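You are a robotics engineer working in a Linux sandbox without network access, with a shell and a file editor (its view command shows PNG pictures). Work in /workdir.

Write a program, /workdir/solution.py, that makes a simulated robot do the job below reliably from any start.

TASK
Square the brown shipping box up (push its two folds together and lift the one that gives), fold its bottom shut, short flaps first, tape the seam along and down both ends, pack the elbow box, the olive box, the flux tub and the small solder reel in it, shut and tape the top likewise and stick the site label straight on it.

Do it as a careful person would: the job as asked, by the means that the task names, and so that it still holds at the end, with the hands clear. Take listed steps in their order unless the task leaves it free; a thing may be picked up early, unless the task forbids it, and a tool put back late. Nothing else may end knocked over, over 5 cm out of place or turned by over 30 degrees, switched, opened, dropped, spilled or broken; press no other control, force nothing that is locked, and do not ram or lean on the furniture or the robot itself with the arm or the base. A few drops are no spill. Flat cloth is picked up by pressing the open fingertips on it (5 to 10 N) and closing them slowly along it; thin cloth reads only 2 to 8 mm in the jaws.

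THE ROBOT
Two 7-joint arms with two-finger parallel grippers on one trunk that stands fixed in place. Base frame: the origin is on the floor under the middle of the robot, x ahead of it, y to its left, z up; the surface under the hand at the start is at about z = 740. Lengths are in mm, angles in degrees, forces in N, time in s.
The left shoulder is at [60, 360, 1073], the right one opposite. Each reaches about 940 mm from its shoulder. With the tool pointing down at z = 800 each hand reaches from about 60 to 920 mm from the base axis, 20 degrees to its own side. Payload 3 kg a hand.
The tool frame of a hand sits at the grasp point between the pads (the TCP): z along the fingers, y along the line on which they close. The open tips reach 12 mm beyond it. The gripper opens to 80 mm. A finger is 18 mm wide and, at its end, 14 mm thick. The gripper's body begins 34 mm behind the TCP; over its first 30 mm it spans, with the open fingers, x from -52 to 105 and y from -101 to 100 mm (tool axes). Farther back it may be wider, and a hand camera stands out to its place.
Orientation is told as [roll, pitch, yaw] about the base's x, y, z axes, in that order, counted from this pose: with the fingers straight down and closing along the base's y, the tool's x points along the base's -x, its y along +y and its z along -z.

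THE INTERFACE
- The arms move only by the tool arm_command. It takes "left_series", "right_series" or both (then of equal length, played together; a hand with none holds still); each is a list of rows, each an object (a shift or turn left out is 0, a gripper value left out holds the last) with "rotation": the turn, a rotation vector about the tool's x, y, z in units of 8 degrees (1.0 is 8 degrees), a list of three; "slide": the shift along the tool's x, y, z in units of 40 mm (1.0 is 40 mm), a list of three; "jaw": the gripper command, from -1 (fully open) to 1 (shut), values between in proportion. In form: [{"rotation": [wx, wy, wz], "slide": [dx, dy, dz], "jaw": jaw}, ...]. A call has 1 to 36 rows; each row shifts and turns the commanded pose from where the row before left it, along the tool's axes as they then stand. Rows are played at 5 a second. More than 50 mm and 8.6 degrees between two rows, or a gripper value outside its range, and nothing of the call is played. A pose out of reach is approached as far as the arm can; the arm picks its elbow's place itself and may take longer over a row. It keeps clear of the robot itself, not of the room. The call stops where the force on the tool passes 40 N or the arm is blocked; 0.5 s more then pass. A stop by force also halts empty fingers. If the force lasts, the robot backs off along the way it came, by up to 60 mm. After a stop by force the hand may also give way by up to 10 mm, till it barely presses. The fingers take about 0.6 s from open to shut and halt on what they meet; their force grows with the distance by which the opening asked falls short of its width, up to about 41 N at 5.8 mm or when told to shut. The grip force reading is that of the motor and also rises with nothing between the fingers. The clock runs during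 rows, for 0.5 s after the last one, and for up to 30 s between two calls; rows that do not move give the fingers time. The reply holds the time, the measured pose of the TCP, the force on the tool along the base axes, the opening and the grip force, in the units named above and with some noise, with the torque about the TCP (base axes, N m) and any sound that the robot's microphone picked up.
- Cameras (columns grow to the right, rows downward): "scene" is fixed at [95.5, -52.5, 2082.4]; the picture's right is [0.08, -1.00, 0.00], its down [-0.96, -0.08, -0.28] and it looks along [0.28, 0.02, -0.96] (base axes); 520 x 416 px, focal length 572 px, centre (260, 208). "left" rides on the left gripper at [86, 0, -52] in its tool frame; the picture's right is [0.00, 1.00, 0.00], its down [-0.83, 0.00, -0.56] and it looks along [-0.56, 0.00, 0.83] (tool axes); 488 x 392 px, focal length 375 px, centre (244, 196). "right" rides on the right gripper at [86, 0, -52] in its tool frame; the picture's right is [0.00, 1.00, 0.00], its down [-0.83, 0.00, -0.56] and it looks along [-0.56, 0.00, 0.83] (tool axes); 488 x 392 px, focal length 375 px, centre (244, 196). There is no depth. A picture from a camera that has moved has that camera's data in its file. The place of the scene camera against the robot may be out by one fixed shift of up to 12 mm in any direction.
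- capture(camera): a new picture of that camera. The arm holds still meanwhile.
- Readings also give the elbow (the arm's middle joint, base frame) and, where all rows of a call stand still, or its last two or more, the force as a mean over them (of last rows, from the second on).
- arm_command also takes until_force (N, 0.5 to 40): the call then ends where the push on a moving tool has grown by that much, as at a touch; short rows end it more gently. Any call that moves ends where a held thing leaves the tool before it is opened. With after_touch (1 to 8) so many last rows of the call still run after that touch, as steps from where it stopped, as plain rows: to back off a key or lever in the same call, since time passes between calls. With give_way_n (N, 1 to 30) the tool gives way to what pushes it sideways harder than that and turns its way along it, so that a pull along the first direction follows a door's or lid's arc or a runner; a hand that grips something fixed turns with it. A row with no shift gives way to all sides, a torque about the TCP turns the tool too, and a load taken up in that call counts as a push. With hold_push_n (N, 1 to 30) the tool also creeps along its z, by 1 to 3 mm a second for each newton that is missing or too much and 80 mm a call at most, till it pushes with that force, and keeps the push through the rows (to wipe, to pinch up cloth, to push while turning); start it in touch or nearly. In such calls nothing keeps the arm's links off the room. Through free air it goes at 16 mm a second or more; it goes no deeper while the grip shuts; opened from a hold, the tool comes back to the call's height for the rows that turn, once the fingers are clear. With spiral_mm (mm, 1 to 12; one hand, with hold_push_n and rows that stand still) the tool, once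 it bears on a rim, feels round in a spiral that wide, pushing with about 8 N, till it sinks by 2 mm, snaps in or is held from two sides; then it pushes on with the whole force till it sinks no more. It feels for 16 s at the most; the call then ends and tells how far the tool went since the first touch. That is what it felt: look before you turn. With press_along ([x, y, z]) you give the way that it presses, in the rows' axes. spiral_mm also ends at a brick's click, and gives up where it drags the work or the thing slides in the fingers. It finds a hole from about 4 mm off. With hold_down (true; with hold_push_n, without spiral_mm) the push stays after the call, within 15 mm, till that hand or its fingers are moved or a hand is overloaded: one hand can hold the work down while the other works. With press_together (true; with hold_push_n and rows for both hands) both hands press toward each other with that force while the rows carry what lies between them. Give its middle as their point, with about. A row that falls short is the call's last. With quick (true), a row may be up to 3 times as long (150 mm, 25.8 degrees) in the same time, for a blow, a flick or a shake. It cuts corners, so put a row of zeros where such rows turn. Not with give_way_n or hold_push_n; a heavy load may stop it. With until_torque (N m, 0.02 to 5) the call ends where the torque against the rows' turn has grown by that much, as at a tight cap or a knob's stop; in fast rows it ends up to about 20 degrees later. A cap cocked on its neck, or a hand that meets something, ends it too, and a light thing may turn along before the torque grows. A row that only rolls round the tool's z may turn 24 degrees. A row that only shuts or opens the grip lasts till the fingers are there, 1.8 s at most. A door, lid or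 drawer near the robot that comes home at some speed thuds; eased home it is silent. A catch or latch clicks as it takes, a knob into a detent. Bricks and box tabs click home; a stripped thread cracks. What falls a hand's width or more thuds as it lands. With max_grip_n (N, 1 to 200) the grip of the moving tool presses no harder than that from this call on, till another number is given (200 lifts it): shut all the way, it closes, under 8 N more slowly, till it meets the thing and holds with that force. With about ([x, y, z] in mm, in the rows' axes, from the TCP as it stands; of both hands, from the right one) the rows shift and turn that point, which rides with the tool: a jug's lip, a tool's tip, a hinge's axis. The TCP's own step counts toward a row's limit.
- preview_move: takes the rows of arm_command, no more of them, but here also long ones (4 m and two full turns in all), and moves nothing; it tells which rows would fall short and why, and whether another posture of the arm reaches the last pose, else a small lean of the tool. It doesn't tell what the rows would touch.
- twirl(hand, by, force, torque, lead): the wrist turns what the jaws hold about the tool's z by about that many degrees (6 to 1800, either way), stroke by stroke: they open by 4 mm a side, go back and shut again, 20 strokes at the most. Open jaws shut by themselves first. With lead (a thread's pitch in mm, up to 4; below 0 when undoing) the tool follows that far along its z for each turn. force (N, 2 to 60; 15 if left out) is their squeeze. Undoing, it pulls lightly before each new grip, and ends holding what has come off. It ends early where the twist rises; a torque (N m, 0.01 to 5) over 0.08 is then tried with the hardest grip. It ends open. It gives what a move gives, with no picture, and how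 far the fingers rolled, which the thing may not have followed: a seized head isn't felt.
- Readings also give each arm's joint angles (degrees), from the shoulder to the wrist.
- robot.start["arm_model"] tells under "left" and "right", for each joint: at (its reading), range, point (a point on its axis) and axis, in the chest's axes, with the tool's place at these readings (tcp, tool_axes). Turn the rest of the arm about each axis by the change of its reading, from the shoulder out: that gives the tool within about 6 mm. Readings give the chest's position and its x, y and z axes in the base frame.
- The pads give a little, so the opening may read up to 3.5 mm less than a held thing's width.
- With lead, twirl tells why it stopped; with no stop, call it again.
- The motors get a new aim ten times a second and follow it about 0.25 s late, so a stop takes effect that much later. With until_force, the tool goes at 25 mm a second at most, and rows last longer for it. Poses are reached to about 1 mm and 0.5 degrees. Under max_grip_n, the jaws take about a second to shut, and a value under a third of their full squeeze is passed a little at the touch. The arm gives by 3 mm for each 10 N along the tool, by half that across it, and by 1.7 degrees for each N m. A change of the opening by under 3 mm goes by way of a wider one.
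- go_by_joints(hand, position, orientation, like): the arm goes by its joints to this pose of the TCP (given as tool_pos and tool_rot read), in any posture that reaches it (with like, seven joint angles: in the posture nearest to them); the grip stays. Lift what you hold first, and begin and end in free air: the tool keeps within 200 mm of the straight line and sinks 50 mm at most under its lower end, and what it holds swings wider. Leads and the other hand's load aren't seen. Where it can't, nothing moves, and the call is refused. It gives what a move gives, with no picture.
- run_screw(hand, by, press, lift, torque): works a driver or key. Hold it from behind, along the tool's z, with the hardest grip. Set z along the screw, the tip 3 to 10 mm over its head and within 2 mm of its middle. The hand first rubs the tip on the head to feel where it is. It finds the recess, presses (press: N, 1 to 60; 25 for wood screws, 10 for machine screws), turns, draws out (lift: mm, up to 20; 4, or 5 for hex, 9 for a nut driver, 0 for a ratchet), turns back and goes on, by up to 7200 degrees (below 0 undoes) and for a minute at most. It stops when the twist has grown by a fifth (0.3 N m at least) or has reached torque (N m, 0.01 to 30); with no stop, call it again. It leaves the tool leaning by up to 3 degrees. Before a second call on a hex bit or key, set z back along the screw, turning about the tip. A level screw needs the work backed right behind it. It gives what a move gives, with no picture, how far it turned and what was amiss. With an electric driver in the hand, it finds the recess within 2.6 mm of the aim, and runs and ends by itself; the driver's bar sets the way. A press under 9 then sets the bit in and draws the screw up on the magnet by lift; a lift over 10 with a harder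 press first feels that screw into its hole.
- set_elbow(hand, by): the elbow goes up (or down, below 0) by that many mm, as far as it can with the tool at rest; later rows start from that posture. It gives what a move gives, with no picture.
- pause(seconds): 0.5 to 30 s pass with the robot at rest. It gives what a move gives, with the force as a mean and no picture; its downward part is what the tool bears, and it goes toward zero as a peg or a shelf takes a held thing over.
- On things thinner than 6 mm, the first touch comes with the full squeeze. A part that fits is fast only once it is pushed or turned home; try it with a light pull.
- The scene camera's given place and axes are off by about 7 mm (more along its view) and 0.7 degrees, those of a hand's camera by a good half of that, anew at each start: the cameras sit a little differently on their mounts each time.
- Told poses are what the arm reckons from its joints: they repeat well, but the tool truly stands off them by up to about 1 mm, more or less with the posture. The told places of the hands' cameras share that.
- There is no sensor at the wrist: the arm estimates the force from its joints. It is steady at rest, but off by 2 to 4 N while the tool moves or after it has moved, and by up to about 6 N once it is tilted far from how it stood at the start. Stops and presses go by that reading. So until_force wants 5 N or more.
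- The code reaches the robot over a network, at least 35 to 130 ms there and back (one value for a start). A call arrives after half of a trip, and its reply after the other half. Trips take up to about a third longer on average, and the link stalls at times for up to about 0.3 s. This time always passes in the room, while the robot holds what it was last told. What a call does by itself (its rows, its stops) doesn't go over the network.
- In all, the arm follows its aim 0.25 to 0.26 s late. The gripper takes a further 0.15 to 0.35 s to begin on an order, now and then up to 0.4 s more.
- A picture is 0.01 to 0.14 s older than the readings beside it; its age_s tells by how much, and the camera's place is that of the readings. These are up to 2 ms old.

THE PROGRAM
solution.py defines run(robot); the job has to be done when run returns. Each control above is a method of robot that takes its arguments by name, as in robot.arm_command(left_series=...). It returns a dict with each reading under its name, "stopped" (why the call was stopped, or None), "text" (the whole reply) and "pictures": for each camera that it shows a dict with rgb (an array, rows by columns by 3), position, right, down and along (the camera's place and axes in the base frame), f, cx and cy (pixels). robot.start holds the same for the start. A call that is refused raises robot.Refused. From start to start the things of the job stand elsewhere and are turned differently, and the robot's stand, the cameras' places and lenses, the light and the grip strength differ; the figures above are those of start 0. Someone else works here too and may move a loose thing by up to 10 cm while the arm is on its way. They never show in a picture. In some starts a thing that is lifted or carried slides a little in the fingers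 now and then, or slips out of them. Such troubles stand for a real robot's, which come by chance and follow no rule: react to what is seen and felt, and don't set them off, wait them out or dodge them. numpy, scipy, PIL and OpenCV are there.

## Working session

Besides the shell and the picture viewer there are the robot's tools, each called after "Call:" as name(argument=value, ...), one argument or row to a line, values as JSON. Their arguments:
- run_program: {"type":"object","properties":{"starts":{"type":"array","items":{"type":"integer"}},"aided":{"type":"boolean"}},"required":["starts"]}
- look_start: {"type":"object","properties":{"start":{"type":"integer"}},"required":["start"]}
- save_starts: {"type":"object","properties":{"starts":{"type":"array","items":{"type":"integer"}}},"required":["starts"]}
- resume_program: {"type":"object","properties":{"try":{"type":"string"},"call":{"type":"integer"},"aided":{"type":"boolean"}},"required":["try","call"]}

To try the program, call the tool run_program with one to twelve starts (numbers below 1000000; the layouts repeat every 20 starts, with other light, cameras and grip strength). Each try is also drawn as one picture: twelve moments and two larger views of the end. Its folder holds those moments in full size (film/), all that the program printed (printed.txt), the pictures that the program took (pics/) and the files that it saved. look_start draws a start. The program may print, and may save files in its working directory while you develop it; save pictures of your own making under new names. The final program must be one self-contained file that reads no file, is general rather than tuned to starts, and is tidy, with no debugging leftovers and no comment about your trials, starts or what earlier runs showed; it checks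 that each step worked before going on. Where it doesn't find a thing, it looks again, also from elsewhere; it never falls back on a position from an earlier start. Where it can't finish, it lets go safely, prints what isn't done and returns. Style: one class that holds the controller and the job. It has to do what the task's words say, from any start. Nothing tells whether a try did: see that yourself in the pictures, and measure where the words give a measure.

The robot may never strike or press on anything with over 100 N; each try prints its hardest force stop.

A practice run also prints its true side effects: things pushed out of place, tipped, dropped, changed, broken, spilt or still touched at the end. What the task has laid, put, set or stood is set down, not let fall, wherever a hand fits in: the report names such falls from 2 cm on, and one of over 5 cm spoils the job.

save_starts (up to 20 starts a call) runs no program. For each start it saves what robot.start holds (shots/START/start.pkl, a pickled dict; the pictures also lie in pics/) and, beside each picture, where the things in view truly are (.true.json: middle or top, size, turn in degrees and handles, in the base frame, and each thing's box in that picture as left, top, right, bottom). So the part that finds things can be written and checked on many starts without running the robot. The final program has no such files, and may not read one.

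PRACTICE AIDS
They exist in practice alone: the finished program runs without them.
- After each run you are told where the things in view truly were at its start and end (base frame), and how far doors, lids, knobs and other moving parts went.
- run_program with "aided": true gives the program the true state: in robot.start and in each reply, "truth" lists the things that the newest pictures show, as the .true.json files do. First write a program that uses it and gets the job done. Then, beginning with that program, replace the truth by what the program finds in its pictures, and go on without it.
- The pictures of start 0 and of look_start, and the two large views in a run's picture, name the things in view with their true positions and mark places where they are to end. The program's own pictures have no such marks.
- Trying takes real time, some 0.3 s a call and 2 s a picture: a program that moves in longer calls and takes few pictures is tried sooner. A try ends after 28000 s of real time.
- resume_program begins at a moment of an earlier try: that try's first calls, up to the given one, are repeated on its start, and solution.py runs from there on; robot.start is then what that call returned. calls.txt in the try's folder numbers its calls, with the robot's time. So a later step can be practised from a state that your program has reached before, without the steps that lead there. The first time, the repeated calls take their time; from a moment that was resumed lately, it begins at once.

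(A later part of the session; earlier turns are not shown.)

Call:
run_program(
  starts=[3,5,7,0,1,17],
)

```text
start 3: the program ran to its end; ended at 57 s after 28 calls; force stops 1, the hardest at 40 N; side effects: order box is still touched; order box right is still touched; order box back is still touched; order box left is still touched; picture: runs/085_start3/film.png
truly, at the start (base frame, mm): elbow box middle [404.0, 86.0, 764.0], turned 96.0 degrees; brown shipping box inside top [401.0, -185.0, 828.0], turned -74.0 degrees; olive box middle [484.0, 192.0, 760.0], turned 96.0 degrees; flux tub middle [394.0, 186.0, 764.0], turned 96.0 degrees; small solder reel middle [494.0, 91.0, 759.0], turned 96.0 degrees; site label middle [663.0, 139.0, 815.0], turned -66.0 degrees; label feeder middle [686.0, 149.0, 777.0], turned -66.0 degrees; order tray middle [444.0, 136.0, 746.0], turned 96.0 degrees; brown shipping box back top flap middle [580.0, -311.0, 752.0], turned to 0.0 degrees (shut 90.0, open 0.0); brown shipping box back wall middle [490.0, -337.0, 752.0], turned to 178.0 degrees (shut 90.0, open 0.0); shipping box leaflet middle [870.0, -298.0, 873.0], turned -103.0 degrees; brown shipping box back bottom flap middle [399.0, -362.0, 752.0], turned to 0.0 degrees (shut 90.0, open 0.0); red tape gun middle [533.0, -552.0, 769.0], turned -18.0 degrees; brown shipping box front top flap middle [535.0, -148.0, 742.0], turned to 0.0 degrees (shut 90.0, open 0.0); brown shipping box left top flap middle [521.0, -115.0, 749.0], turned to 0.0 degrees (shut 90.0, open 0.0); brown shipping box left wall middle [435.0, -139.0, 749.0], turned to 2.0 degrees (shut 90.0, open 0.0)
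truly, at the end (base frame, mm): brown shipping box middle [492.0, -206.0, 832.0], turned -91.0 degrees; elbow box middle [404.0, 86.0, 764.0], turned 96.0 degrees; olive box middle [484.0, 192.0, 760.0], turned 96.0 degrees; flux tub middle [394.0, 186.0, 764.0], turned 96.0 degrees; small solder reel middle [494.0, 91.0, 759.0], turned 96.0 degrees; site label middle [663.0, 139.0, 815.0], turned -66.0 degrees; brown shipping box left wall middle [493.0, -156.0, 1004.0], turned to 118.8 degrees (shut 90.0, open 0.0); brown shipping box right wall middle [490.0, -317.0, 822.0], turned to 118.8 degrees (shut 90.0, open 0.0); brown shipping box back wall middle [492.0, -267.0, 994.0], turned to 61.2 degrees (shut 90.0, open 0.0); brown shipping box left top flap middle [583.0, -157.0, 1004.0], turned to 0.0 degrees (shut 90.0, open 0.0); brown shipping box left bottom flap middle [403.0, -155.0, 1004.0], turned to 0.0 degrees (shut 90.0, open 0.0); brown shipping box right top flap middle [580.0, -318.0, 821.0], turned to -0.0 degrees (shut 90.0, open 0.0); brown shipping box right bottom flap middle [401.0, -316.0, 822.0], turned to -0.0 degrees (shut 90.0, open 0.0); brown shipping box back top flap middle [585.0, -268.0, 993.0], turned to 0.0 degrees (shut 90.0, open 0.0); brown shipping box back bottom flap middle [398.0, -266.0, 994.0], turned to 0.0 degrees (shut 90.0, open 0.0); brown shipping box front top flap middle [585.0, -207.0, 831.0], turned to 0.0 degrees (shut 90.0, open 0.0)
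truly, parts that move: brown shipping box back top flap turns from 90 (shut) to 0 (open) degrees: 0 at the start, 0 to 0 on the way, 0 at the end; brown shipping box back wall turns from 90 (shut) to 0 (open) degrees: 178 at the start, 61.2 to 178 on the way, 61.2 at the end; brown shipping box back bottom flap turns from 90 (shut) to 0 (open) degrees: 0 at the start, 0 to 0 on the way, 0 at the end; brown shipping box front top flap turns from 90 (shut) to 0 (open) degrees: 0 at the start, 0 to 0 on the way, 0 at the end; brown shipping box left top flap turns from 90 (shut) to 0 (open) degrees: 0 at the start, 0 to 0 on the way, 0 at the end; brown shipping box left wall turns from 90 (shut) to 0 (open) degrees: 2 at the start, 2 to 118.8 on the way, 118.8 at the end; brown shipping box front bottom flap turns from 90 (shut) to 0 (open) degrees: 0 at the start, 0 to 0 on the way, -0 at the end; brown shipping box left bottom flap turns from 90 (shut) to 0 (open) degrees: 0 at the start, 0 to 0 on the way, 0 at the end
TROUBLE square the box up stopped in row 6 (left hand): the force on the tool passed its limit at 40 N (the readings are from after the stop); the commanded pose is now the measured one ['square_up:637', 'move_both:269']

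start 5: the program ran to its end; ended at 266 s after 106 calls; force stops 0; side effects: order box back bottom is still touched; order box front bottom is still touched; order gun is still touched; picture: runs/085_start5/film.png
truly, at the start (base frame, mm): elbow box middle [335.0, 120.0, 764.0], turned 68.0 degrees; brown shipping box inside top [389.0, -219.0, 828.0], turned -83.0 degrees; olive box middle [455.0, 177.0, 760.0], turned 68.0 degrees; flux tub middle [373.0, 213.0, 764.0], turned 68.0 degrees; small solder reel middle [417.0, 82.0, 759.0], turned 68.0 degrees; site label middle [597.0, 27.0, 815.0], turned -69.0 degrees; label feeder middle [621.0, 36.0, 777.0], turned -69.0 degrees; brown shipping box back top flap middle [546.0, -372.0, 752.0], turned to 0.0 degrees (shut 90.0, open 0.0); brown shipping box back wall middle [453.0, -383.0, 752.0], turned to 178.0 degrees (shut 90.0, open 0.0); order tray middle [394.0, 145.0, 746.0], turned 68.0 degrees; brown shipping box front top flap middle [526.0, -203.0, 742.0], turned to 0.0 degrees (shut 90.0, open 0.0); brown shipping box left top flap middle [518.0, -168.0, 749.0], turned to 0.0 degrees (shut 90.0, open 0.0); brown shipping box back bottom flap middle [360.0, -394.0, 752.0], turned to 0.0 degrees (shut 90.0, open 0.0); brown shipping box left wall middle [429.0, -179.0, 749.0], turned to 2.0 degrees (shut 90.0, open 0.0); red tape gun middle [451.0, -627.0, 769.0], turned 13.0 degrees; shipping box leaflet middle [865.0, -195.0, 873.0], turned -86.0 degrees
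truly, at the end (base frame, mm): brown shipping box middle [403.0, -197.0, 876.0], turned -94.0 degrees; elbow box middle [335.0, 120.0, 764.0], turned 68.0 degrees; brown shipping box inside top [490.0, -203.0, 921.0], turned -94.0 degrees; olive box middle [455.0, 177.0, 760.0], turned 68.0 degrees; flux tub middle [373.0, 213.0, 764.0], turned 68.0 degrees; small solder reel middle [417.0, 82.0, 759.0], turned 68.0 degrees; site label middle [597.0, 27.0, 815.0], turned -69.0 degrees; brown shipping box back bottom flap middle [534.0, -202.0, 927.0], turned to 90.2 degrees (shut 90.0, open 0.0); brown shipping box front bottom flap middle [446.0, -200.0, 927.0], turned to 90.3 degrees (shut 90.0, open 0.0); red tape gun middle [471.0, -486.0, 1005.0], turned 84.0 degrees; brown shipping box left top flap middle [499.0, -79.0, 786.0], turned to 0.0 degrees (shut 90.0, open 0.0); brown shipping box right bottom flap middle [484.0, -279.0, 922.0], turned to 91.8 degrees (shut 90.0, open 0.0); brown shipping box front top flap middle [404.0, -197.0, 783.0], turned to 1.2 degrees (shut 90.0, open 0.0); brown shipping box right wall middle [482.0, -322.0, 876.0], turned to 91.3 degrees (shut 90.0, open 0.0); brown shipping box right top flap middle [482.0, -322.0, 787.0], turned to 0.8 degrees (shut 90.0, open 0.0); label feeder middle [621.0, 36.0, 777.0], turned -69.0 degrees
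truly, parts that move: brown shipping box back top flap turns from 90 (shut) to 0 (open) degrees: 0 at the start, -1 to 0.9 on the way, 0.9 at the end; brown shipping box back wall turns from 90 (shut) to 0 (open) degrees: 178 at the start, 49.3 to 178 on the way, 88.7 at the end; brown shipping box front top flap turns from 90 (shut) to 0 (open) degrees: 0 at the start, 0 to 3.2 on the way, 1.2 at the end; brown shipping box left top flap turns from 90 (shut) to 0 (open) degrees: 0 at the start, 0 to 0 on the way, 0 at the end; brown shipping box back bottom flap turns from 90 (shut) to 0 (open) degrees: 0 at the start, 0 to 90.3 on the way, 90.2 at the end; brown shipping box left wall turns from 90 (shut) to 0 (open) degrees: 2 at the start, 2 to 130.7 on the way, 91.3 at the end; brown shipping box front bottom flap turns from 90 (shut) to 0 (open) degrees: 0 at the start, 0 to 90.4 on the way, 90.3 at the end; brown shipping box left bottom flap turns from 90 (shut) to 0 (open) degrees: 0 at the start, 0 to 145.9 on the way, 90.8 at the end
TROUBLE tape its bottom the tape gun did not get off the top ['tape_bottom:1010', 'tape:1004', 'run_tape:979']

start 7: the program ran to its end; ended at 267 s after 108 calls; force stops 0; side effects: order box back bottom is still touched; order box front bottom is still touched; order gun is still touched; picture: runs/085_start7/film.png
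truly, at the start (base frame, mm): elbow box middle [401.0, 276.0, 764.0], turned -23.0 degrees; brown shipping box inside top [419.0, -178.0, 828.0], turned -64.0 degrees; olive box middle [456.0, 155.0, 760.0], turned -23.0 degrees; flux tub middle [493.0, 237.0, 764.0], turned -23.0 degrees; small solder reel middle [362.0, 194.0, 759.0], turned -23.0 degrees; site label middle [638.0, 89.0, 815.0], turned -62.0 degrees; order tray middle [425.0, 217.0, 746.0], turned -23.0 degrees; label feeder middle [661.0, 101.0, 777.0], turned -62.0 degrees; shipping box leaflet middle [831.0, -236.0, 873.0], turned -83.0 degrees; brown shipping box back top flap middle [618.0, -270.0, 752.0], turned to 0.0 degrees (shut 90.0, open 0.0); brown shipping box back wall middle [534.0, -311.0, 752.0], turned to 178.0 degrees (shut 90.0, open 0.0); brown shipping box front top flap middle [544.0, -117.0, 742.0], turned to 0.0 degrees (shut 90.0, open 0.0); brown shipping box left top flap middle [525.0, -87.0, 749.0], turned to 0.0 degrees (shut 90.0, open 0.0); brown shipping box left wall middle [444.0, -127.0, 749.0], turned to 2.0 degrees (shut 90.0, open 0.0); brown shipping box back bottom flap middle [449.0, -352.0, 752.0], turned to 0.0 degrees (shut 90.0, open 0.0); brown shipping box front bottom flap middle [375.0, -199.0, 742.0], turned to 0.0 degrees (shut 90.0, open 0.0)
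truly, at the end (base frame, mm): brown shipping box middle [405.0, -153.0, 876.0], turned -93.0 degrees; elbow box middle [401.0, 276.0, 764.0], turned -23.0 degrees; brown shipping box inside top [492.0, -158.0, 921.0], turned -93.0 degrees; olive box middle [456.0, 155.0, 760.0], turned -23.0 degrees; flux tub middle [493.0, 237.0, 764.0], turned -23.0 degrees; small solder reel middle [362.0, 194.0, 759.0], turned -23.0 degrees; site label middle [638.0, 89.0, 815.0], turned -62.0 degrees; brown shipping box left bottom flap middle [496.0, -79.0, 923.0], turned to 90.5 degrees (shut 90.0, open 0.0); brown shipping box left wall middle [499.0, -36.0, 876.0], turned to 90.0 degrees (shut 90.0, open 0.0); brown shipping box back bottom flap middle [535.0, -160.0, 927.0], turned to 90.2 degrees (shut 90.0, open 0.0); brown shipping box front bottom flap middle [448.0, -156.0, 927.0], turned to 90.3 degrees (shut 90.0, open 0.0); brown shipping box back wall middle [578.0, -163.0, 876.0], turned to 90.0 degrees (shut 90.0, open 0.0); red tape gun middle [475.0, -440.0, 1002.0], turned 85.0 degrees; brown shipping box left top flap middle [499.0, -36.0, 786.0], turned to 0.0 degrees (shut 90.0, open 0.0); brown shipping box right bottom flap middle [487.0, -237.0, 923.0], turned to 90.5 degrees (shut 90.0, open 0.0); brown shipping box front top flap middle [406.0, -153.0, 783.0], turned to 0.8 degrees (shut 90.0, open 0.0)
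truly, parts that move: brown shipping box back top flap turns from 90 (shut) to 0 (open) degrees: 0 at the start, -0.9 to 0.9 on the way, 0.9 at the end; brown shipping box back wall turns from 90 (shut) to 0 (open) degrees: 178 at the start, 49.8 to 178 on the way, 90 at the end; brown shipping box front top flap turns from 90 (shut) to 0 (open) degrees: 0 at the start, 0 to 2.7 on the way, 0.8 at the end; brown shipping box left top flap turns from 90 (shut) to 0 (open) degrees: 0 at the start, 0 to 0 on the way, 0 at the end; brown shipping box left wall turns from 90 (shut) to 0 (open) degrees: 2 at the start, 2 to 130.2 on the way, 90 at the end; brown shipping box back bottom flap turns from 90 (shut) to 0 (open) degrees: 0 at the start, 0 to 90.3 on the way, 90.2 at the end; brown shipping box front bottom flap turns from 90 (shut) to 0 (open) degrees: 0 at the start, 0 to 90.3 on the way, 90.3 at the end; brown shipping box left bottom flap turns from 90 (shut) to 0 (open) degrees: 0 at the start, 0 to 147.3 on the way, 90.5 at the end
TROUBLE tape its bottom the tape gun did not get off the top ['tape_bottom:1010', 'tape:1004', 'run_tape:979']

start 0: the program ran to its end; ended at 292 s after 117 calls; force stops 0; side effects: none; picture: runs/085_start0/film.png
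truly, at the start (base frame, mm): elbow box middle [354.0, 299.0, 764.0], turned 6.0 degrees; brown shipping box inside top [384.0, -153.0, 828.0], turned -73.0 degrees; olive box middle [461.0, 220.0, 760.0], turned 6.0 degrees; flux tub middle [454.0, 310.0, 764.0], turned 6.0 degrees; small solder reel middle [359.0, 209.0, 759.0], turned 6.0 degrees; site label middle [590.0, 61.0, 815.0], turned -108.0 degrees; brown shipping box front top flap middle [517.0, -112.0, 742.0], turned to 0.0 degrees (shut 90.0, open 0.0); brown shipping box left top flap middle [503.0, -80.0, 749.0], turned to 0.0 degrees (shut 90.0, open 0.0); brown shipping box back top flap middle [567.0, -275.0, 752.0], turned to 0.0 degrees (shut 90.0, open 0.0); brown shipping box left wall middle [417.0, -106.0, 749.0], turned to 2.0 degrees (shut 90.0, open 0.0); label feeder middle [615.0, 53.0, 777.0], turned -108.0 degrees; brown shipping box back wall middle [477.0, -302.0, 752.0], turned to 178.0 degrees (shut 90.0, open 0.0); order tray middle [404.0, 259.0, 746.0], turned 6.0 degrees; shipping box leaflet middle [854.0, -196.0, 873.0], turned -93.0 degrees; brown shipping box left bottom flap middle [331.0, -133.0, 749.0], turned to 0.0 degrees (shut 90.0, open 0.0); brown shipping box front bottom flap middle [337.0, -167.0, 742.0], turned to 0.0 degrees (shut 90.0, open 0.0)
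truly, at the end (base frame, mm): brown shipping box middle [403.0, -171.0, 876.0], turned -95.0 degrees; elbow box middle [354.0, 299.0, 764.0], turned 6.0 degrees; brown shipping box inside top [490.0, -178.0, 921.0], turned -95.0 degrees; olive box middle [461.0, 220.0, 760.0], turned 6.0 degrees; flux tub middle [454.0, 310.0, 764.0], turned 6.0 degrees; small solder reel middle [359.0, 209.0, 759.0], turned 6.0 degrees; site label middle [590.0, 61.0, 815.0], turned -108.0 degrees; brown shipping box right bottom flap middle [483.0, -255.0, 923.0], turned to 90.6 degrees (shut 90.0, open 0.0); brown shipping box right wall middle [480.0, -298.0, 876.0], turned to 91.0 degrees (shut 90.0, open 0.0); brown shipping box front bottom flap middle [447.0, -175.0, 927.0], turned to 90.3 degrees (shut 90.0, open 0.0); red tape gun middle [527.0, -550.0, 769.0], turned -9.0 degrees; brown shipping box back bottom flap middle [534.0, -179.0, 927.0], turned to 90.2 degrees (shut 90.0, open 0.0); order tray middle [404.0, 259.0, 746.0], turned 6.0 degrees; brown shipping box right top flap middle [480.0, -298.0, 787.0], turned to -0.0 degrees (shut 90.0, open 0.0); brown shipping box back wall middle [577.0, -182.0, 876.0], turned to 89.0 degrees (shut 90.0, open 0.0)
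truly, parts that move: brown shipping box front top flap turns from 90 (shut) to 0 (open) degrees: 0 at the start, 0 to 2.8 on the way, 0.9 at the end; brown shipping box left top flap turns from 90 (shut) to 0 (open) degrees: 0 at the start, 0 to 0 on the way, 0 at the end; brown shipping box back top flap turns from 90 (shut) to 0 (open) degrees: 0 at the start, -1.3 to 0.7 on the way, 0.5 at the end; brown shipping box left wall turns from 90 (shut) to 0 (open) degrees: 2 at the start, 2 to 129.9 on the way, 91 at the end; brown shipping box back wall turns from 90 (shut) to 0 (open) degrees: 178 at the start, 50.1 to 178 on the way, 89 at the end; brown shipping box left bottom flap turns from 90 (shut) to 0 (open) degrees: 0 at the start, 0 to 147.3 on the way, 90.4 at the end; brown shipping box front bottom flap turns from 90 (shut) to 0 (open) degrees: 0 at the start, 0 to 90.3 on the way, 90.3 at the end; brown shipping box back bottom flap turns from 90 (shut) to 0 (open) degrees: 0 at the start, 0 to 90.3 on the way, 90.2 at the end
DONE

start 1: the program ran to its end; ended at 264 s after 104 calls; force stops 0; side effects: order box back bottom is still touched; order box front bottom is still touched; order gun is still touched; picture: runs/085_start1/film.png
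truly, at the start (base frame, mm): elbow box middle [623.0, 253.0, 764.0], turned -83.0 degrees; brown shipping box inside top [527.0, -209.0, 828.0], turned -87.0 degrees; olive box middle [545.0, 146.0, 760.0], turned -83.0 degrees; flux tub middle [635.0, 154.0, 764.0], turned -83.0 degrees; small solder reel middle [533.0, 248.0, 759.0], turned -83.0 degrees; site label middle [762.0, 26.0, 815.0], turned -84.0 degrees; order tray middle [583.0, 203.0, 746.0], turned -83.0 degrees; brown shipping box back top flap middle [675.0, -370.0, 752.0], turned to 0.0 degrees (shut 90.0, open 0.0); brown shipping box back wall middle [581.0, -376.0, 752.0], turned to 178.0 degrees (shut 90.0, open 0.0); brown shipping box front top flap middle [665.0, -201.0, 742.0], turned to 0.0 degrees (shut 90.0, open 0.0); brown shipping box left top flap middle [659.0, -166.0, 749.0], turned to 0.0 degrees (shut 90.0, open 0.0); brown shipping box left wall middle [569.0, -171.0, 749.0], turned to 2.0 degrees (shut 90.0, open 0.0); brown shipping box back bottom flap middle [487.0, -381.0, 752.0], turned to 0.0 degrees (shut 90.0, open 0.0); brown shipping box front bottom flap middle [477.0, -212.0, 742.0], turned to 0.0 degrees (shut 90.0, open 0.0); brown shipping box left bottom flap middle [479.0, -176.0, 749.0], turned to 0.0 degrees (shut 90.0, open 0.0); shipping box leaflet middle [945.0, -343.0, 873.0], turned -89.0 degrees
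truly, at the end (base frame, mm): brown shipping box middle [432.0, -155.0, 876.0], turned -95.0 degrees; elbow box middle [623.0, 253.0, 764.0], turned -83.0 degrees; brown shipping box inside top [518.0, -162.0, 921.0], turned -95.0 degrees; olive box middle [545.0, 146.0, 760.0], turned -83.0 degrees; flux tub middle [635.0, 154.0, 764.0], turned -83.0 degrees; small solder reel middle [533.0, 248.0, 759.0], turned -83.0 degrees; site label middle [762.0, 26.0, 815.0], turned -84.0 degrees; brown shipping box left bottom flap middle [526.0, -81.0, 923.0], turned to 90.2 degrees (shut 90.0, open 0.0); brown shipping box left wall middle [529.0, -38.0, 876.0], turned to 91.4 degrees (shut 90.0, open 0.0); brown shipping box back bottom flap middle [562.0, -161.0, 927.0], turned to 90.2 degrees (shut 90.0, open 0.0); brown shipping box front bottom flap middle [475.0, -158.0, 927.0], turned to 90.3 degrees (shut 90.0, open 0.0); brown shipping box back wall middle [605.0, -164.0, 876.0], turned to 88.6 degrees (shut 90.0, open 0.0); red tape gun middle [498.0, -443.0, 1004.0], turned 83.0 degrees; brown shipping box left top flap middle [529.0, -38.0, 786.0], turned to 0.0 degrees (shut 90.0, open 0.0); brown shipping box right bottom flap middle [511.0, -238.0, 923.0], turned to 90.1 degrees (shut 90.0, open 0.0); brown shipping box back top flap middle [605.0, -164.0, 783.0], turned to 1.0 degrees (shut 90.0, open 0.0)
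truly, parts that move: brown shipping box back top flap turns from 90 (shut) to 0 (open) degrees: 0 at the start, -0.7 to 1 on the way, 1 at the end; brown shipping box back wall turns from 90 (shut) to 0 (open) degrees: 178 at the start, 49.8 to 178 on the way, 88.6 at the end; brown shipping box front top flap turns from 90 (shut) to 0 (open) degrees: 0 at the start, 0 to 2.2 on the way, 0.5 at the end; brown shipping box left top flap turns from 90 (shut) to 0 (open) degrees: 0 at the start, 0 to 0 on the way, 0 at the end; brown shipping box left wall turns from 90 (shut) to 0 (open) degrees: 2 at the start, 2 to 130.2 on the way, 91.4 at the end; brown shipping box back bottom flap turns from 90 (shut) to 0 (open) degrees: 0 at the start, 0 to 90.3 on the way, 90.2 at the end; brown shipping box front bottom flap turns from 90 (shut) to 0 (open) degrees: 0 at the start, 0 to 90.3 on the way, 90.3 at the end; brown shipping box left bottom flap turns from 90 (shut) to 0 (open) degrees: 0 at the start, 0 to 147.5 on the way, 90.2 at the end
TROUBLE tape its bottom the tape gun did not get off the top ['tape_bottom:1010', 'tape:1004', 'run_tape:979']

start 17: the program ran to its end; ended at 269 s after 106 calls; force stops 0; side effects: order box back bottom is still touched; order box front bottom is still touched; order gun is still touched; picture: runs/085_start17/film.png
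truly, at the start (base frame, mm): brown shipping box middle [445.0, -135.0, 742.0], turned -90.0 degrees; elbow box middle [359.0, 72.0, 764.0], turned 91.0 degrees; brown shipping box inside top [400.0, -135.0, 828.0], turned -90.0 degrees; olive box middle [448.0, 170.0, 760.0], turned 91.0 degrees; flux tub middle [358.0, 172.0, 764.0], turned 91.0 degrees; small solder reel middle [449.0, 68.0, 759.0], turned 91.0 degrees; site label middle [589.0, 90.0, 815.0], turned -90.0 degrees; label feeder middle [615.0, 90.0, 777.0], turned -90.0 degrees; brown shipping box back wall middle [445.0, -305.0, 752.0], turned to 178.0 degrees (shut 90.0, open 0.0); brown shipping box back top flap middle [539.0, -305.0, 752.0], turned to 0.0 degrees (shut 90.0, open 0.0); order tray middle [404.0, 117.0, 746.0], turned 91.0 degrees; brown shipping box back bottom flap middle [351.0, -305.0, 752.0], turned to 0.0 degrees (shut 90.0, open 0.0); brown shipping box front top flap middle [539.0, -135.0, 742.0], turned to 0.0 degrees (shut 90.0, open 0.0); brown shipping box left wall middle [445.0, -100.0, 749.0], turned to 2.0 degrees (shut 90.0, open 0.0); brown shipping box left top flap middle [535.0, -100.0, 749.0], turned to 0.0 degrees (shut 90.0, open 0.0); brown shipping box front bottom flap middle [351.0, -135.0, 742.0], turned to 0.0 degrees (shut 90.0, open 0.0)
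truly, at the end (base frame, mm): brown shipping box middle [404.0, -154.0, 876.0], turned -93.0 degrees; elbow box middle [359.0, 72.0, 764.0], turned 91.0 degrees; brown shipping box inside top [490.0, -159.0, 921.0], turned -93.0 degrees; olive box middle [448.0, 170.0, 760.0], turned 91.0 degrees; flux tub middle [358.0, 172.0, 764.0], turned 91.0 degrees; small solder reel middle [449.0, 68.0, 759.0], turned 91.0 degrees; site label middle [589.0, 90.0, 815.0], turned -90.0 degrees; brown shipping box left bottom flap middle [496.0, -79.0, 923.0], turned to 90.8 degrees (shut 90.0, open 0.0); brown shipping box left wall middle [497.0, -36.0, 876.0], turned to 90.7 degrees (shut 90.0, open 0.0); brown shipping box back bottom flap middle [534.0, -159.0, 927.0], turned to 90.2 degrees (shut 90.0, open 0.0); brown shipping box front bottom flap middle [447.0, -156.0, 927.0], turned to 90.3 degrees (shut 90.0, open 0.0); red tape gun middle [476.0, -439.0, 1005.0], turned 84.0 degrees; brown shipping box left top flap middle [497.0, -36.0, 786.0], turned to 0.0 degrees (shut 90.0, open 0.0); brown shipping box right bottom flap middle [485.0, -236.0, 922.0], turned to 91.1 degrees (shut 90.0, open 0.0); brown shipping box front top flap middle [405.0, -154.0, 783.0], turned to 1.3 degrees (shut 90.0, open 0.0); brown shipping box right wall middle [484.0, -279.0, 876.0], turned to 90.7 degrees (shut 90.0, open 0.0)
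truly, parts that move: brown shipping box back wall turns from 90 (shut) to 0 (open) degrees: 178 at the start, 49.9 to 178 on the way, 89.3 at the end; brown shipping box back top flap turns from 90 (shut) to 0 (open) degrees: 0 at the start, -0.8 to 0.8 on the way, 0.7 at the end; brown shipping box back bottom flap turns from 90 (shut) to 0 (open) degrees: 0 at the start, 0 to 90.3 on the way, 90.2 at the end; brown shipping box front top flap turns from 90 (shut) to 0 (open) degrees: 0 at the start, 0 to 2.9 on the way, 1.3 at the end; brown shipping box left wall turns from 90 (shut) to 0 (open) degrees: 2 at the start, 2 to 130.1 on the way, 90.7 at the end; brown shipping box left top flap turns from 90 (shut) to 0 (open) degrees: 0 at the start, 0 to 0 on the way, 0 at the end; brown shipping box front bottom flap turns from 90 (shut) to 0 (open) degrees: 0 at the start, 0 to 90.3 on the way, 90.3 at the end; brown shipping box left bottom flap turns from 90 (shut) to 0 (open) degrees: 0 at the start, 0 to 147.4 on the way, 90.8 at the end
TROUBLE tape its bottom the tape gun did not get off the top ['tape_bottom:1010', 'tape:1004', 'run_tape:979']
```

```bash
cd /workdir; for s in 5 1 0; do echo "--- $s"; sed -n '/== 5/,$p' runs/085_start$s/log.txt | cut -c1-200; done; echo; cat runs/085_start3/log.txt | cut -c1-220
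```

```text
--- 5
== 5 tape its bottom (call 61)
[63] found box [ 492.  -201.2   -4.1] true None None 
[65] found tape gun [ 452.8 -638.1    5.1] true None None 
[66 swing:1214] swing right [-34. -16.  -1. 126.  -1.  85.   0.] [  40.  -54.  -72.  136.  -52.   76. -188.]
[70 take_gun:817] F [ 0.3  0.4 -0.8] [-1.3 -3.  -2.8] 0.0 21.8
[73 take_gun:821] STOP stopped in row 10 (right hand): touch [ 449.7  299.9 1150.5] [ 527.2 -649.  1019.6]
[75 sight_gun:1224] gun reach 267.0 [-22.9  32.5 264.3] grip 25.7
[78 swing:1214] swing left [-61. -41. 121.  98. -14.  64. -77.] [ 93.  28. -25.  97. -36.  72. -63.]
[80 run_tape:970] roller [-161.1   40. ] [-162.2   41.2    1.2] 21.8 [ 0.3 -2.1 -4.5] [ 2.3 -1.8 -3.2] 
[83 start_tape:918] roller [-146.1  -45.     3. ] [-145.3  -45.1   -0.9] 21.8 [-0.9 -2.3 -3.8] [ 2.3  0.5 14.5] 
[84 start_tape:919] roller [-128.1  -45.     3. ] [-134.6  -45.4   -0.1] 21.8 [-2.1  1.9 -4.2] [ 2.5 -0.5 12.7] 
[85 bear_on_wall:1236]    wall (-45.0, 6) [-134.6  -45.9] pry 1.1 [-1.4  2.4 -3.5] 
[86 bear_on_wall:1236]    wall (-45.0, 6) [-133.9  -45.5] pry 2.2 [-0.8  2.6 -3.2] 
[87 bear_on_wall:1236]    wall (-45.0, 6) [-132.7  -45.7] pry 3.3 [ 0.6  3.8 -3.7] 
[88 bear_on_wall:1236]    wall (-45.0, 6) [-133.1  -45.3] pry 4.4 [-0.1  4.  -3.6] 
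[89 bear_on_wall:1236]    wall (-45.0, 6) [-131.7  -45.4] pry 5.6 [-0.5  3.2 -4.3] 
[90 bear_on_wall:1236]    wall (-45.0, 6) [-131.2  -44.9] pry 6.7 [-0.2  4.3 -3.8] 
[91 bear_on_wall:1236]    wall (-45.0, 6) [-131.8  -45.1] pry 7.8 [-0.5  3.3 -3.6] rip
[92 bear_on_wall:1236]    wall (-45.0, 3) [-133.5  -44.7] pry 8.9 [-0.1  3.6 -3.5] 
[93 bear_on_wall:1236]    wall (-5, 3) [-130.5   -5.9] pry 8.9 [-0.9  2.5 -4.2] rip, rip
[94 start_tape:924] roller [-98.1  22. ] [-97.   22.6   0.4] 21.8 [ 0.6 -1.  -3.8] [ 2.7 -0.9 13.2] 
[95 start_tape:926] roller [-98.1  19. ] [-97.1  19.    0.5] 21.8 [ 0.4 -0.6 -4. ] [ 2.5 -1.6 13.3] 
[96 start_tape:926] roller [-98.1  16. ] [-97.5  18.5   0.2] 21.8 [ 0.8 -0.1  1.7] [ 2.5 -1.5 13.6] rip
[97 start_tape:926] roller [-98.1  13. ] [-97.5  18.7   0.1] 21.8 [0.3 0.8 8.5] [ 3.  -0.7 13. ] 
[99 tape_seam:935] roller [ 60.   7. -15.] [56.7 12.4 -0.3] 21.8 [-4.   0.5  6.7] [ 1.3 -0.4 -0.9] rip, rip, rip, rip
[100 tape_seam:939] roller [113.3   6.  -18. ] [109.6  11.8   0.2] 21.8 [-0.8 -0.6  8.2] [ 2.3 -0.9 -1.1] rip, rip
[103 end_tape:947] roller [112.   8. -78.] [113.9   6.6  -0.6] 22.2 [-5.1  0.2 -0.7] [ 2.1 -1.1 10.6] rip, rip, rip
[104 end_tape:949] roller [142.1  -2.  -78. ] [143.2  -1.   -1.4] 21.8 [-4.8 -0.1 -4.5] [ 2.5 -0.7  9.1] 
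[105 end_tape:949] roller [150.1  -2.  -78. ] [151.7  -2.2  -1.4] 21.8 [-5.4 -2.3 -3.8] [2.4 0.5 8.1] 
[106 end_tape:949] roller [158.1  -2.  -78. ] [159.1  -2.2  -1.7] 21.8 [-4.1 -2.1 -2.8] [1.6 0.8 8.2] 
TROUBLE tape its bottom the tape gun did not get off the top ['tape_bottom:1010', 'tape:1004', 'run_tape:979']
--- 1
== 5 tape its bottom (call 64)
[66] found box [ 517.8 -157.6   -4.6] true None None 
[68] found tape gun [ 597.6 -618.8    5.4] true None None 
[69 swing:1214] swing right [-32.   4.   7. 103.  -1.  88.   0.] [  72.  -49.  -87.  116.  -51.   75. -181.]
[73 take_gun:817] F [-1.   1.5 -1. ] [-0.9  1.3 -2.3] 0.0 22.1
[76 take_gun:821] STOP stopped in row 9 (right hand): touch [ 448.1  299.3 1151.2] [ 671.8 -629.3 1020.3]
[78 sight_gun:1224] gun reach 267.7 [-26.1  32.5 264.5] grip 41.3
[81 swing:1214] swing left [-59. -37. 117. 107. -18.  58. -77.] [ 92.  22. -27. 106. -40.  67. -63.]
[83 run_tape:970] roller [-161.1   40. ] [-160.7   38.9    3. ] 21.8 [-0.1 -0.1 -2.1] [ 1.6 -0.2  1.3] 
[86 start_tape:918] roller [-146.1  -45.     3. ] [-145.1  -44.8   -0.6] 21.8 [-0.5 -0.5 -1.4] [ 1.7  1.4 17.6] 
[87 start_tape:919] roller [-128.1  -45.     3. ] [-133.8  -45.9    0.3] 21.8 [-0.6  2.8 -3.1] [ 0.9  1.5 17.4] 
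[88 bear_on_wall:1236]    wall (-45.0, 6) [-135.3  -45.4] pry 0.8 [-0.3  4.2 -2.7] rip
[89 bear_on_wall:1236]    wall (-45.0, 3) [-133.4  -45.3] pry 0.8 [-0.4  4.2 -2.3] 
[90 bear_on_wall:1236]    wall (-5, 3) [-130.5   -5.5] pry 0.8 [-0.7  3.9 -3.5] rip, rip
[91 start_tape:924] roller [-98.1  22. ] [-96.9  22.2   0.3] 21.8 [-0.6  0.  -3.3] [ 0.7  1.8 18.2] 
[92 start_tape:926] roller [-98.1  19. ] [-96.9  19.1   0.8] 21.8 [-1.2  0.4 -2.7] [ 1.4  1.4 18.1] 
[93 start_tape:926] roller [-98.1  16. ] [-96.7  16.1   0. ] 21.8 [-1.7 -0.2 -1.7] [ 1.1  1.6 18.3] 
[94 start_tape:926] roller [-98.1  13. ] [-97.   15.4   0.1] 21.8 [-0.9  0.3  4.3] [ 1.5  1.3 17.8] rip
[95 start_tape:926] roller [-98.1  10. ] [-96.7  15.3   0.1] 21.8 [-0.6  0.8 10.8] [ 1.7  0.6 17.5] 
[97 tape_seam:935] roller [ 60.   7. -15.] [56.8 12.7  1.6] 21.8 [-0.4  2.4  8.9] [3.8 0.9 4.9] rip, rip, rip, rip
[98 tape_seam:939] roller [113.2   6.  -18. ] [107.4  12.8   1.1] 21.8 [-0.1  2.3  8.2] [3.  0.9 4.5] rip, rip
[101 end_tape:947] roller [112.   8. -78.] [113.9   8.    1.5] 22.1 [1.5 2.1 1.7] [ 0.   1.  12.6] rip, rip, rip, rip
[102 end_tape:949] roller [142.1  -2.  -78. ] [144.9  -3.4   0.8] 21.8 [ 1.2  1.  -2.8] [ 0.4  1.3 11.8] rip
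[103 end_tape:949] roller [150.1  -2.  -78. ] [152.4  -3.8   1. ] 21.8 [ 1.6  0.8 -1.7] [ 0.6  0.7 10.8] 
[104 end_tape:949] roller [158.1  -2.  -78. ] [160.6  -2.9   1. ] 21.8 [ 1.5  1.2 -1.2] [ 0.5  1.4 11.7] 
TROUBLE tape its bottom the tape gun did not get off the top ['tape_bottom:1010', 'tape:1004', 'run_tape:979']
--- 0
== 5 tape its bottom (call 53)
[55] found box [ 491.7 -172.1   -5.2] true None None 
[57] found tape gun [ 526.1 -548.4   -9.2] true None None 
[58 swing:1214] swing right [-31. -12.   8. 122.   1.  85.  -2.] [  53.  -47.  -70.  137.  -46.   70. -162.]
[62 take_gun:817] F [ 0.4  0.7 -0.2] [ 0.3  0.6 -4.1] 0.0 22.0
[65 take_gun:821] STOP stopped in row 10 (right hand): touch [ 450.2  299.4 1150.9] [ 595.5 -577.6 1019.2]
[67 sight_gun:1224] gun reach 266.6 [-27.1  32.5 263.3] grip 40.3
[70 swing:1214] swing left [-55. -38. 116. 107. -16.  60. -76.] [ 94.  22. -26. 105. -40.  69. -62.]
[72 run_tape:970] roller [-161.1   40. ] [-160.8   40.8    1.6] 22.0 [ 0.9 -0.6 -3.6] [-0.4  0.  -0.2] 
[75 start_tape:918] roller [-146.1  -45.     3. ] [-148.5  -44.8   -0.1] 22.0 [-0.5  0.8 -3.4] [ 0.1 -0.6 16.4] 
[76 start_tape:919] roller [-128.1  -45.     3. ] [-132.4  -45.4    0.7] 22.0 [ 0.1  2.4 -4.3] [ 0.6  0.1 16.6] 
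[77 bear_on_wall:1236]    wall (-45.0, 6) [-130.1  -45.5] pry 0.0 [ 0.8  3.2 -4.7] 
[78 bear_on_wall:1236]    wall (-45.0, 6) [-127.   -44.8] pry 0.0 [ 0.9  4.9 -3.5] rip
[79 bear_on_wall:1236]    wall (-45.0, 3) [-125.5  -44.9] pry 0.3 [ 1.2  4.9 -3.8] 
[80 bear_on_wall:1236]    wall (-5, 3) [-124.9   -5.6] pry 0.8 [ 0.9  5.5 -5.8] rip, rip
[81 start_tape:924] roller [-92.9  22. ] [-92.8  21.5   1.1] 22.0 [ 1.1  0.2 -4.9] [ 0.5  0.1 16.6] 
[82 start_tape:926] roller [-92.9  19. ] [-92.9  18.3   0.6] 22.0 [ 1.7  0.1 -4.4] [ 1.   0.1 16.3] 
[83 start_tape:926] roller [-92.9  16. ] [-93.6  15.9   1.1] 22.0 [ 1.3  0.4 -4.2] [ 0.7 -0.1 16.2] 
[84 start_tape:926] roller [-92.9  13. ] [-93.5  14.9   1.7] 22.0 [0.9 0.6 1.8] [ 1.7  0.1 15.8] rip
[85 start_tape:926] roller [-92.9  10. ] [-93.6  14.8   1.5] 22.0 [1.1 1.4 8.7] [ 1.5  0.5 16.1] 
[87 tape_seam:935] roller [ 60.   7. -15.] [52.1 13.   1.2] 22.0 [1.5 2.  8.3] [0.7 0.5 1.5] rip, rip, rip, rip
[88 tape_seam:939] roller [117.9   6.  -18. ] [109.4  12.4   1.1] 22.0 [0.7 1.9 7.5] [-0.7 -0.2  0.5] rip, rip
[91 end_tape:947] roller [112.   8. -78.] [111.5   5.5  -0.6] 22.1 [ 0.7  1.4 -4.7] [-0.4 -1.1 11.9] rip, rip, rip
[92 end_tape:949] roller [142.1  -2.  -78. ] [141.8  -3.7  -0.3] 22.0 [-0.4  0.3 -8.9] [ 0.7 -1.3 11.1] rip
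[93 end_tape:949] roller [150.1  -2.  -78. ] [149.7  -4.3  -0.7] 22.0 [ 0.2  0.3 -7.3] [ 1.5 -0.9 10.3] 
[94 bear_on_wall:1236]    wall (-9, 2) [147.3  -8.2] pry 0.0 [ 0.1  0.  -7.9] 
[95 bear_on_wall:1236]    wall (-9, 2) [145.9  -9.5] pry 0.0 [ 0.6  0.1 -7.6] 
[96 bear_on_wall:1236]    wall (-9, 2) [143.1  -8.5] pry 0.0 [-0.1 -0.2 -7.8] 
[97 bear_on_wall:1236]    wall (-9, 2) [141.7  -9.7] pry 0.0 [-0.1  0.2 -7.7] 
[98 bear_on_wall:1236]    wall (-9, 2) [141.1 -10.3] pry 0.0 [-0.4 -2.4 -8.3] 
[99 bear_on_wall:1236]    wall (-9, 2) [140.4 -10.1] pry 0.0 [-0.2 -3.9 -8.6] rip
[100 bear_on_wall:1236]    wall (-28, 2) [140.  -30.3] pry 0.3 [ 0.5 -5.5 -7. ] 
[101 bear_on_wall:1236]    wall (-45.0, 1) [140.4 -47.6] pry 0.8 [-0.1 -4.8 -7.2] rip
[102 end_tape:960] roller [132.4 -45.  -41. ] [131.  -45.8   1. ] 23.2 [ 0.1  0.6 -7.3] [-0.8  0.4 14.6] 
[103 end_tape:961] roller [205.4 -45.  -37. ] [203.8 -46.1  -1.3] 23.2 [ 0.4  0.7 -6.2] [-0.9  0.1 15. ] 
[104 run_tape:980] heard: snap
[104 run_tape:980] roller [256.1  20.  -20. ] [255.9  19.9   1.1] 22.1 [ 1.2 -0.9 -5.7] [-1.2  0.8 15.6] snap
[108 put_gun_back:857] STOP stopped in row 7 (right hand): touch [ 450.9  301.1 1149.4] [ 589.4 -576.4 1009.6]
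DONE

== 0 find the things (call 0)
box [ 469.3 -252.5   15.8] gun [ 539.5 -550.3  -17.8] label [665.8 140.7  24.3] work [ 490. -160.    0.] mount [-2.  -0.5 -5.9] [-3.2 -2.4  2.6]
== 1 make room (call 6)
[9] found box [ 469.  -254.5   15.4] true None None 
[11] found tape gun [ 536.9 -550.6  -17.6] true None None 
[19] found tape gun [ 538.5 -569.8  -17. ] true None None 
== 2 square the box up (call 19)
[21] found box [ 468.8 -254.4   15.5] true None None 
[25 square_up:635] F [-3.5  8.2  4.2] [ 0.7 -2.8 -1.3] 50.0 50.0
[26 square_up:636] F [-1.3 12.9  0.5] [  1.8 -10.8  -0.9] 50.0 50.0
[28 square_up:637] STOP stopped in row 6 (left hand): the force on the tool passed its limit at 40 N (the readings are from after the  [ 494.3 -113.4  927.5] [ 491.5 -356.6  912.6]
[28 square_up:637] F [-2.3  6.2  3. ] [ 1.9 -0.9 -0.2] 50.4 50.0
TROUBLE square the box up stopped in row 6 (left hand): the force on the tool passed its limit at 40 N (the readings are from after the stop); the commanded pose is now the measured one ['square_up:637', 'move_both:269']
```

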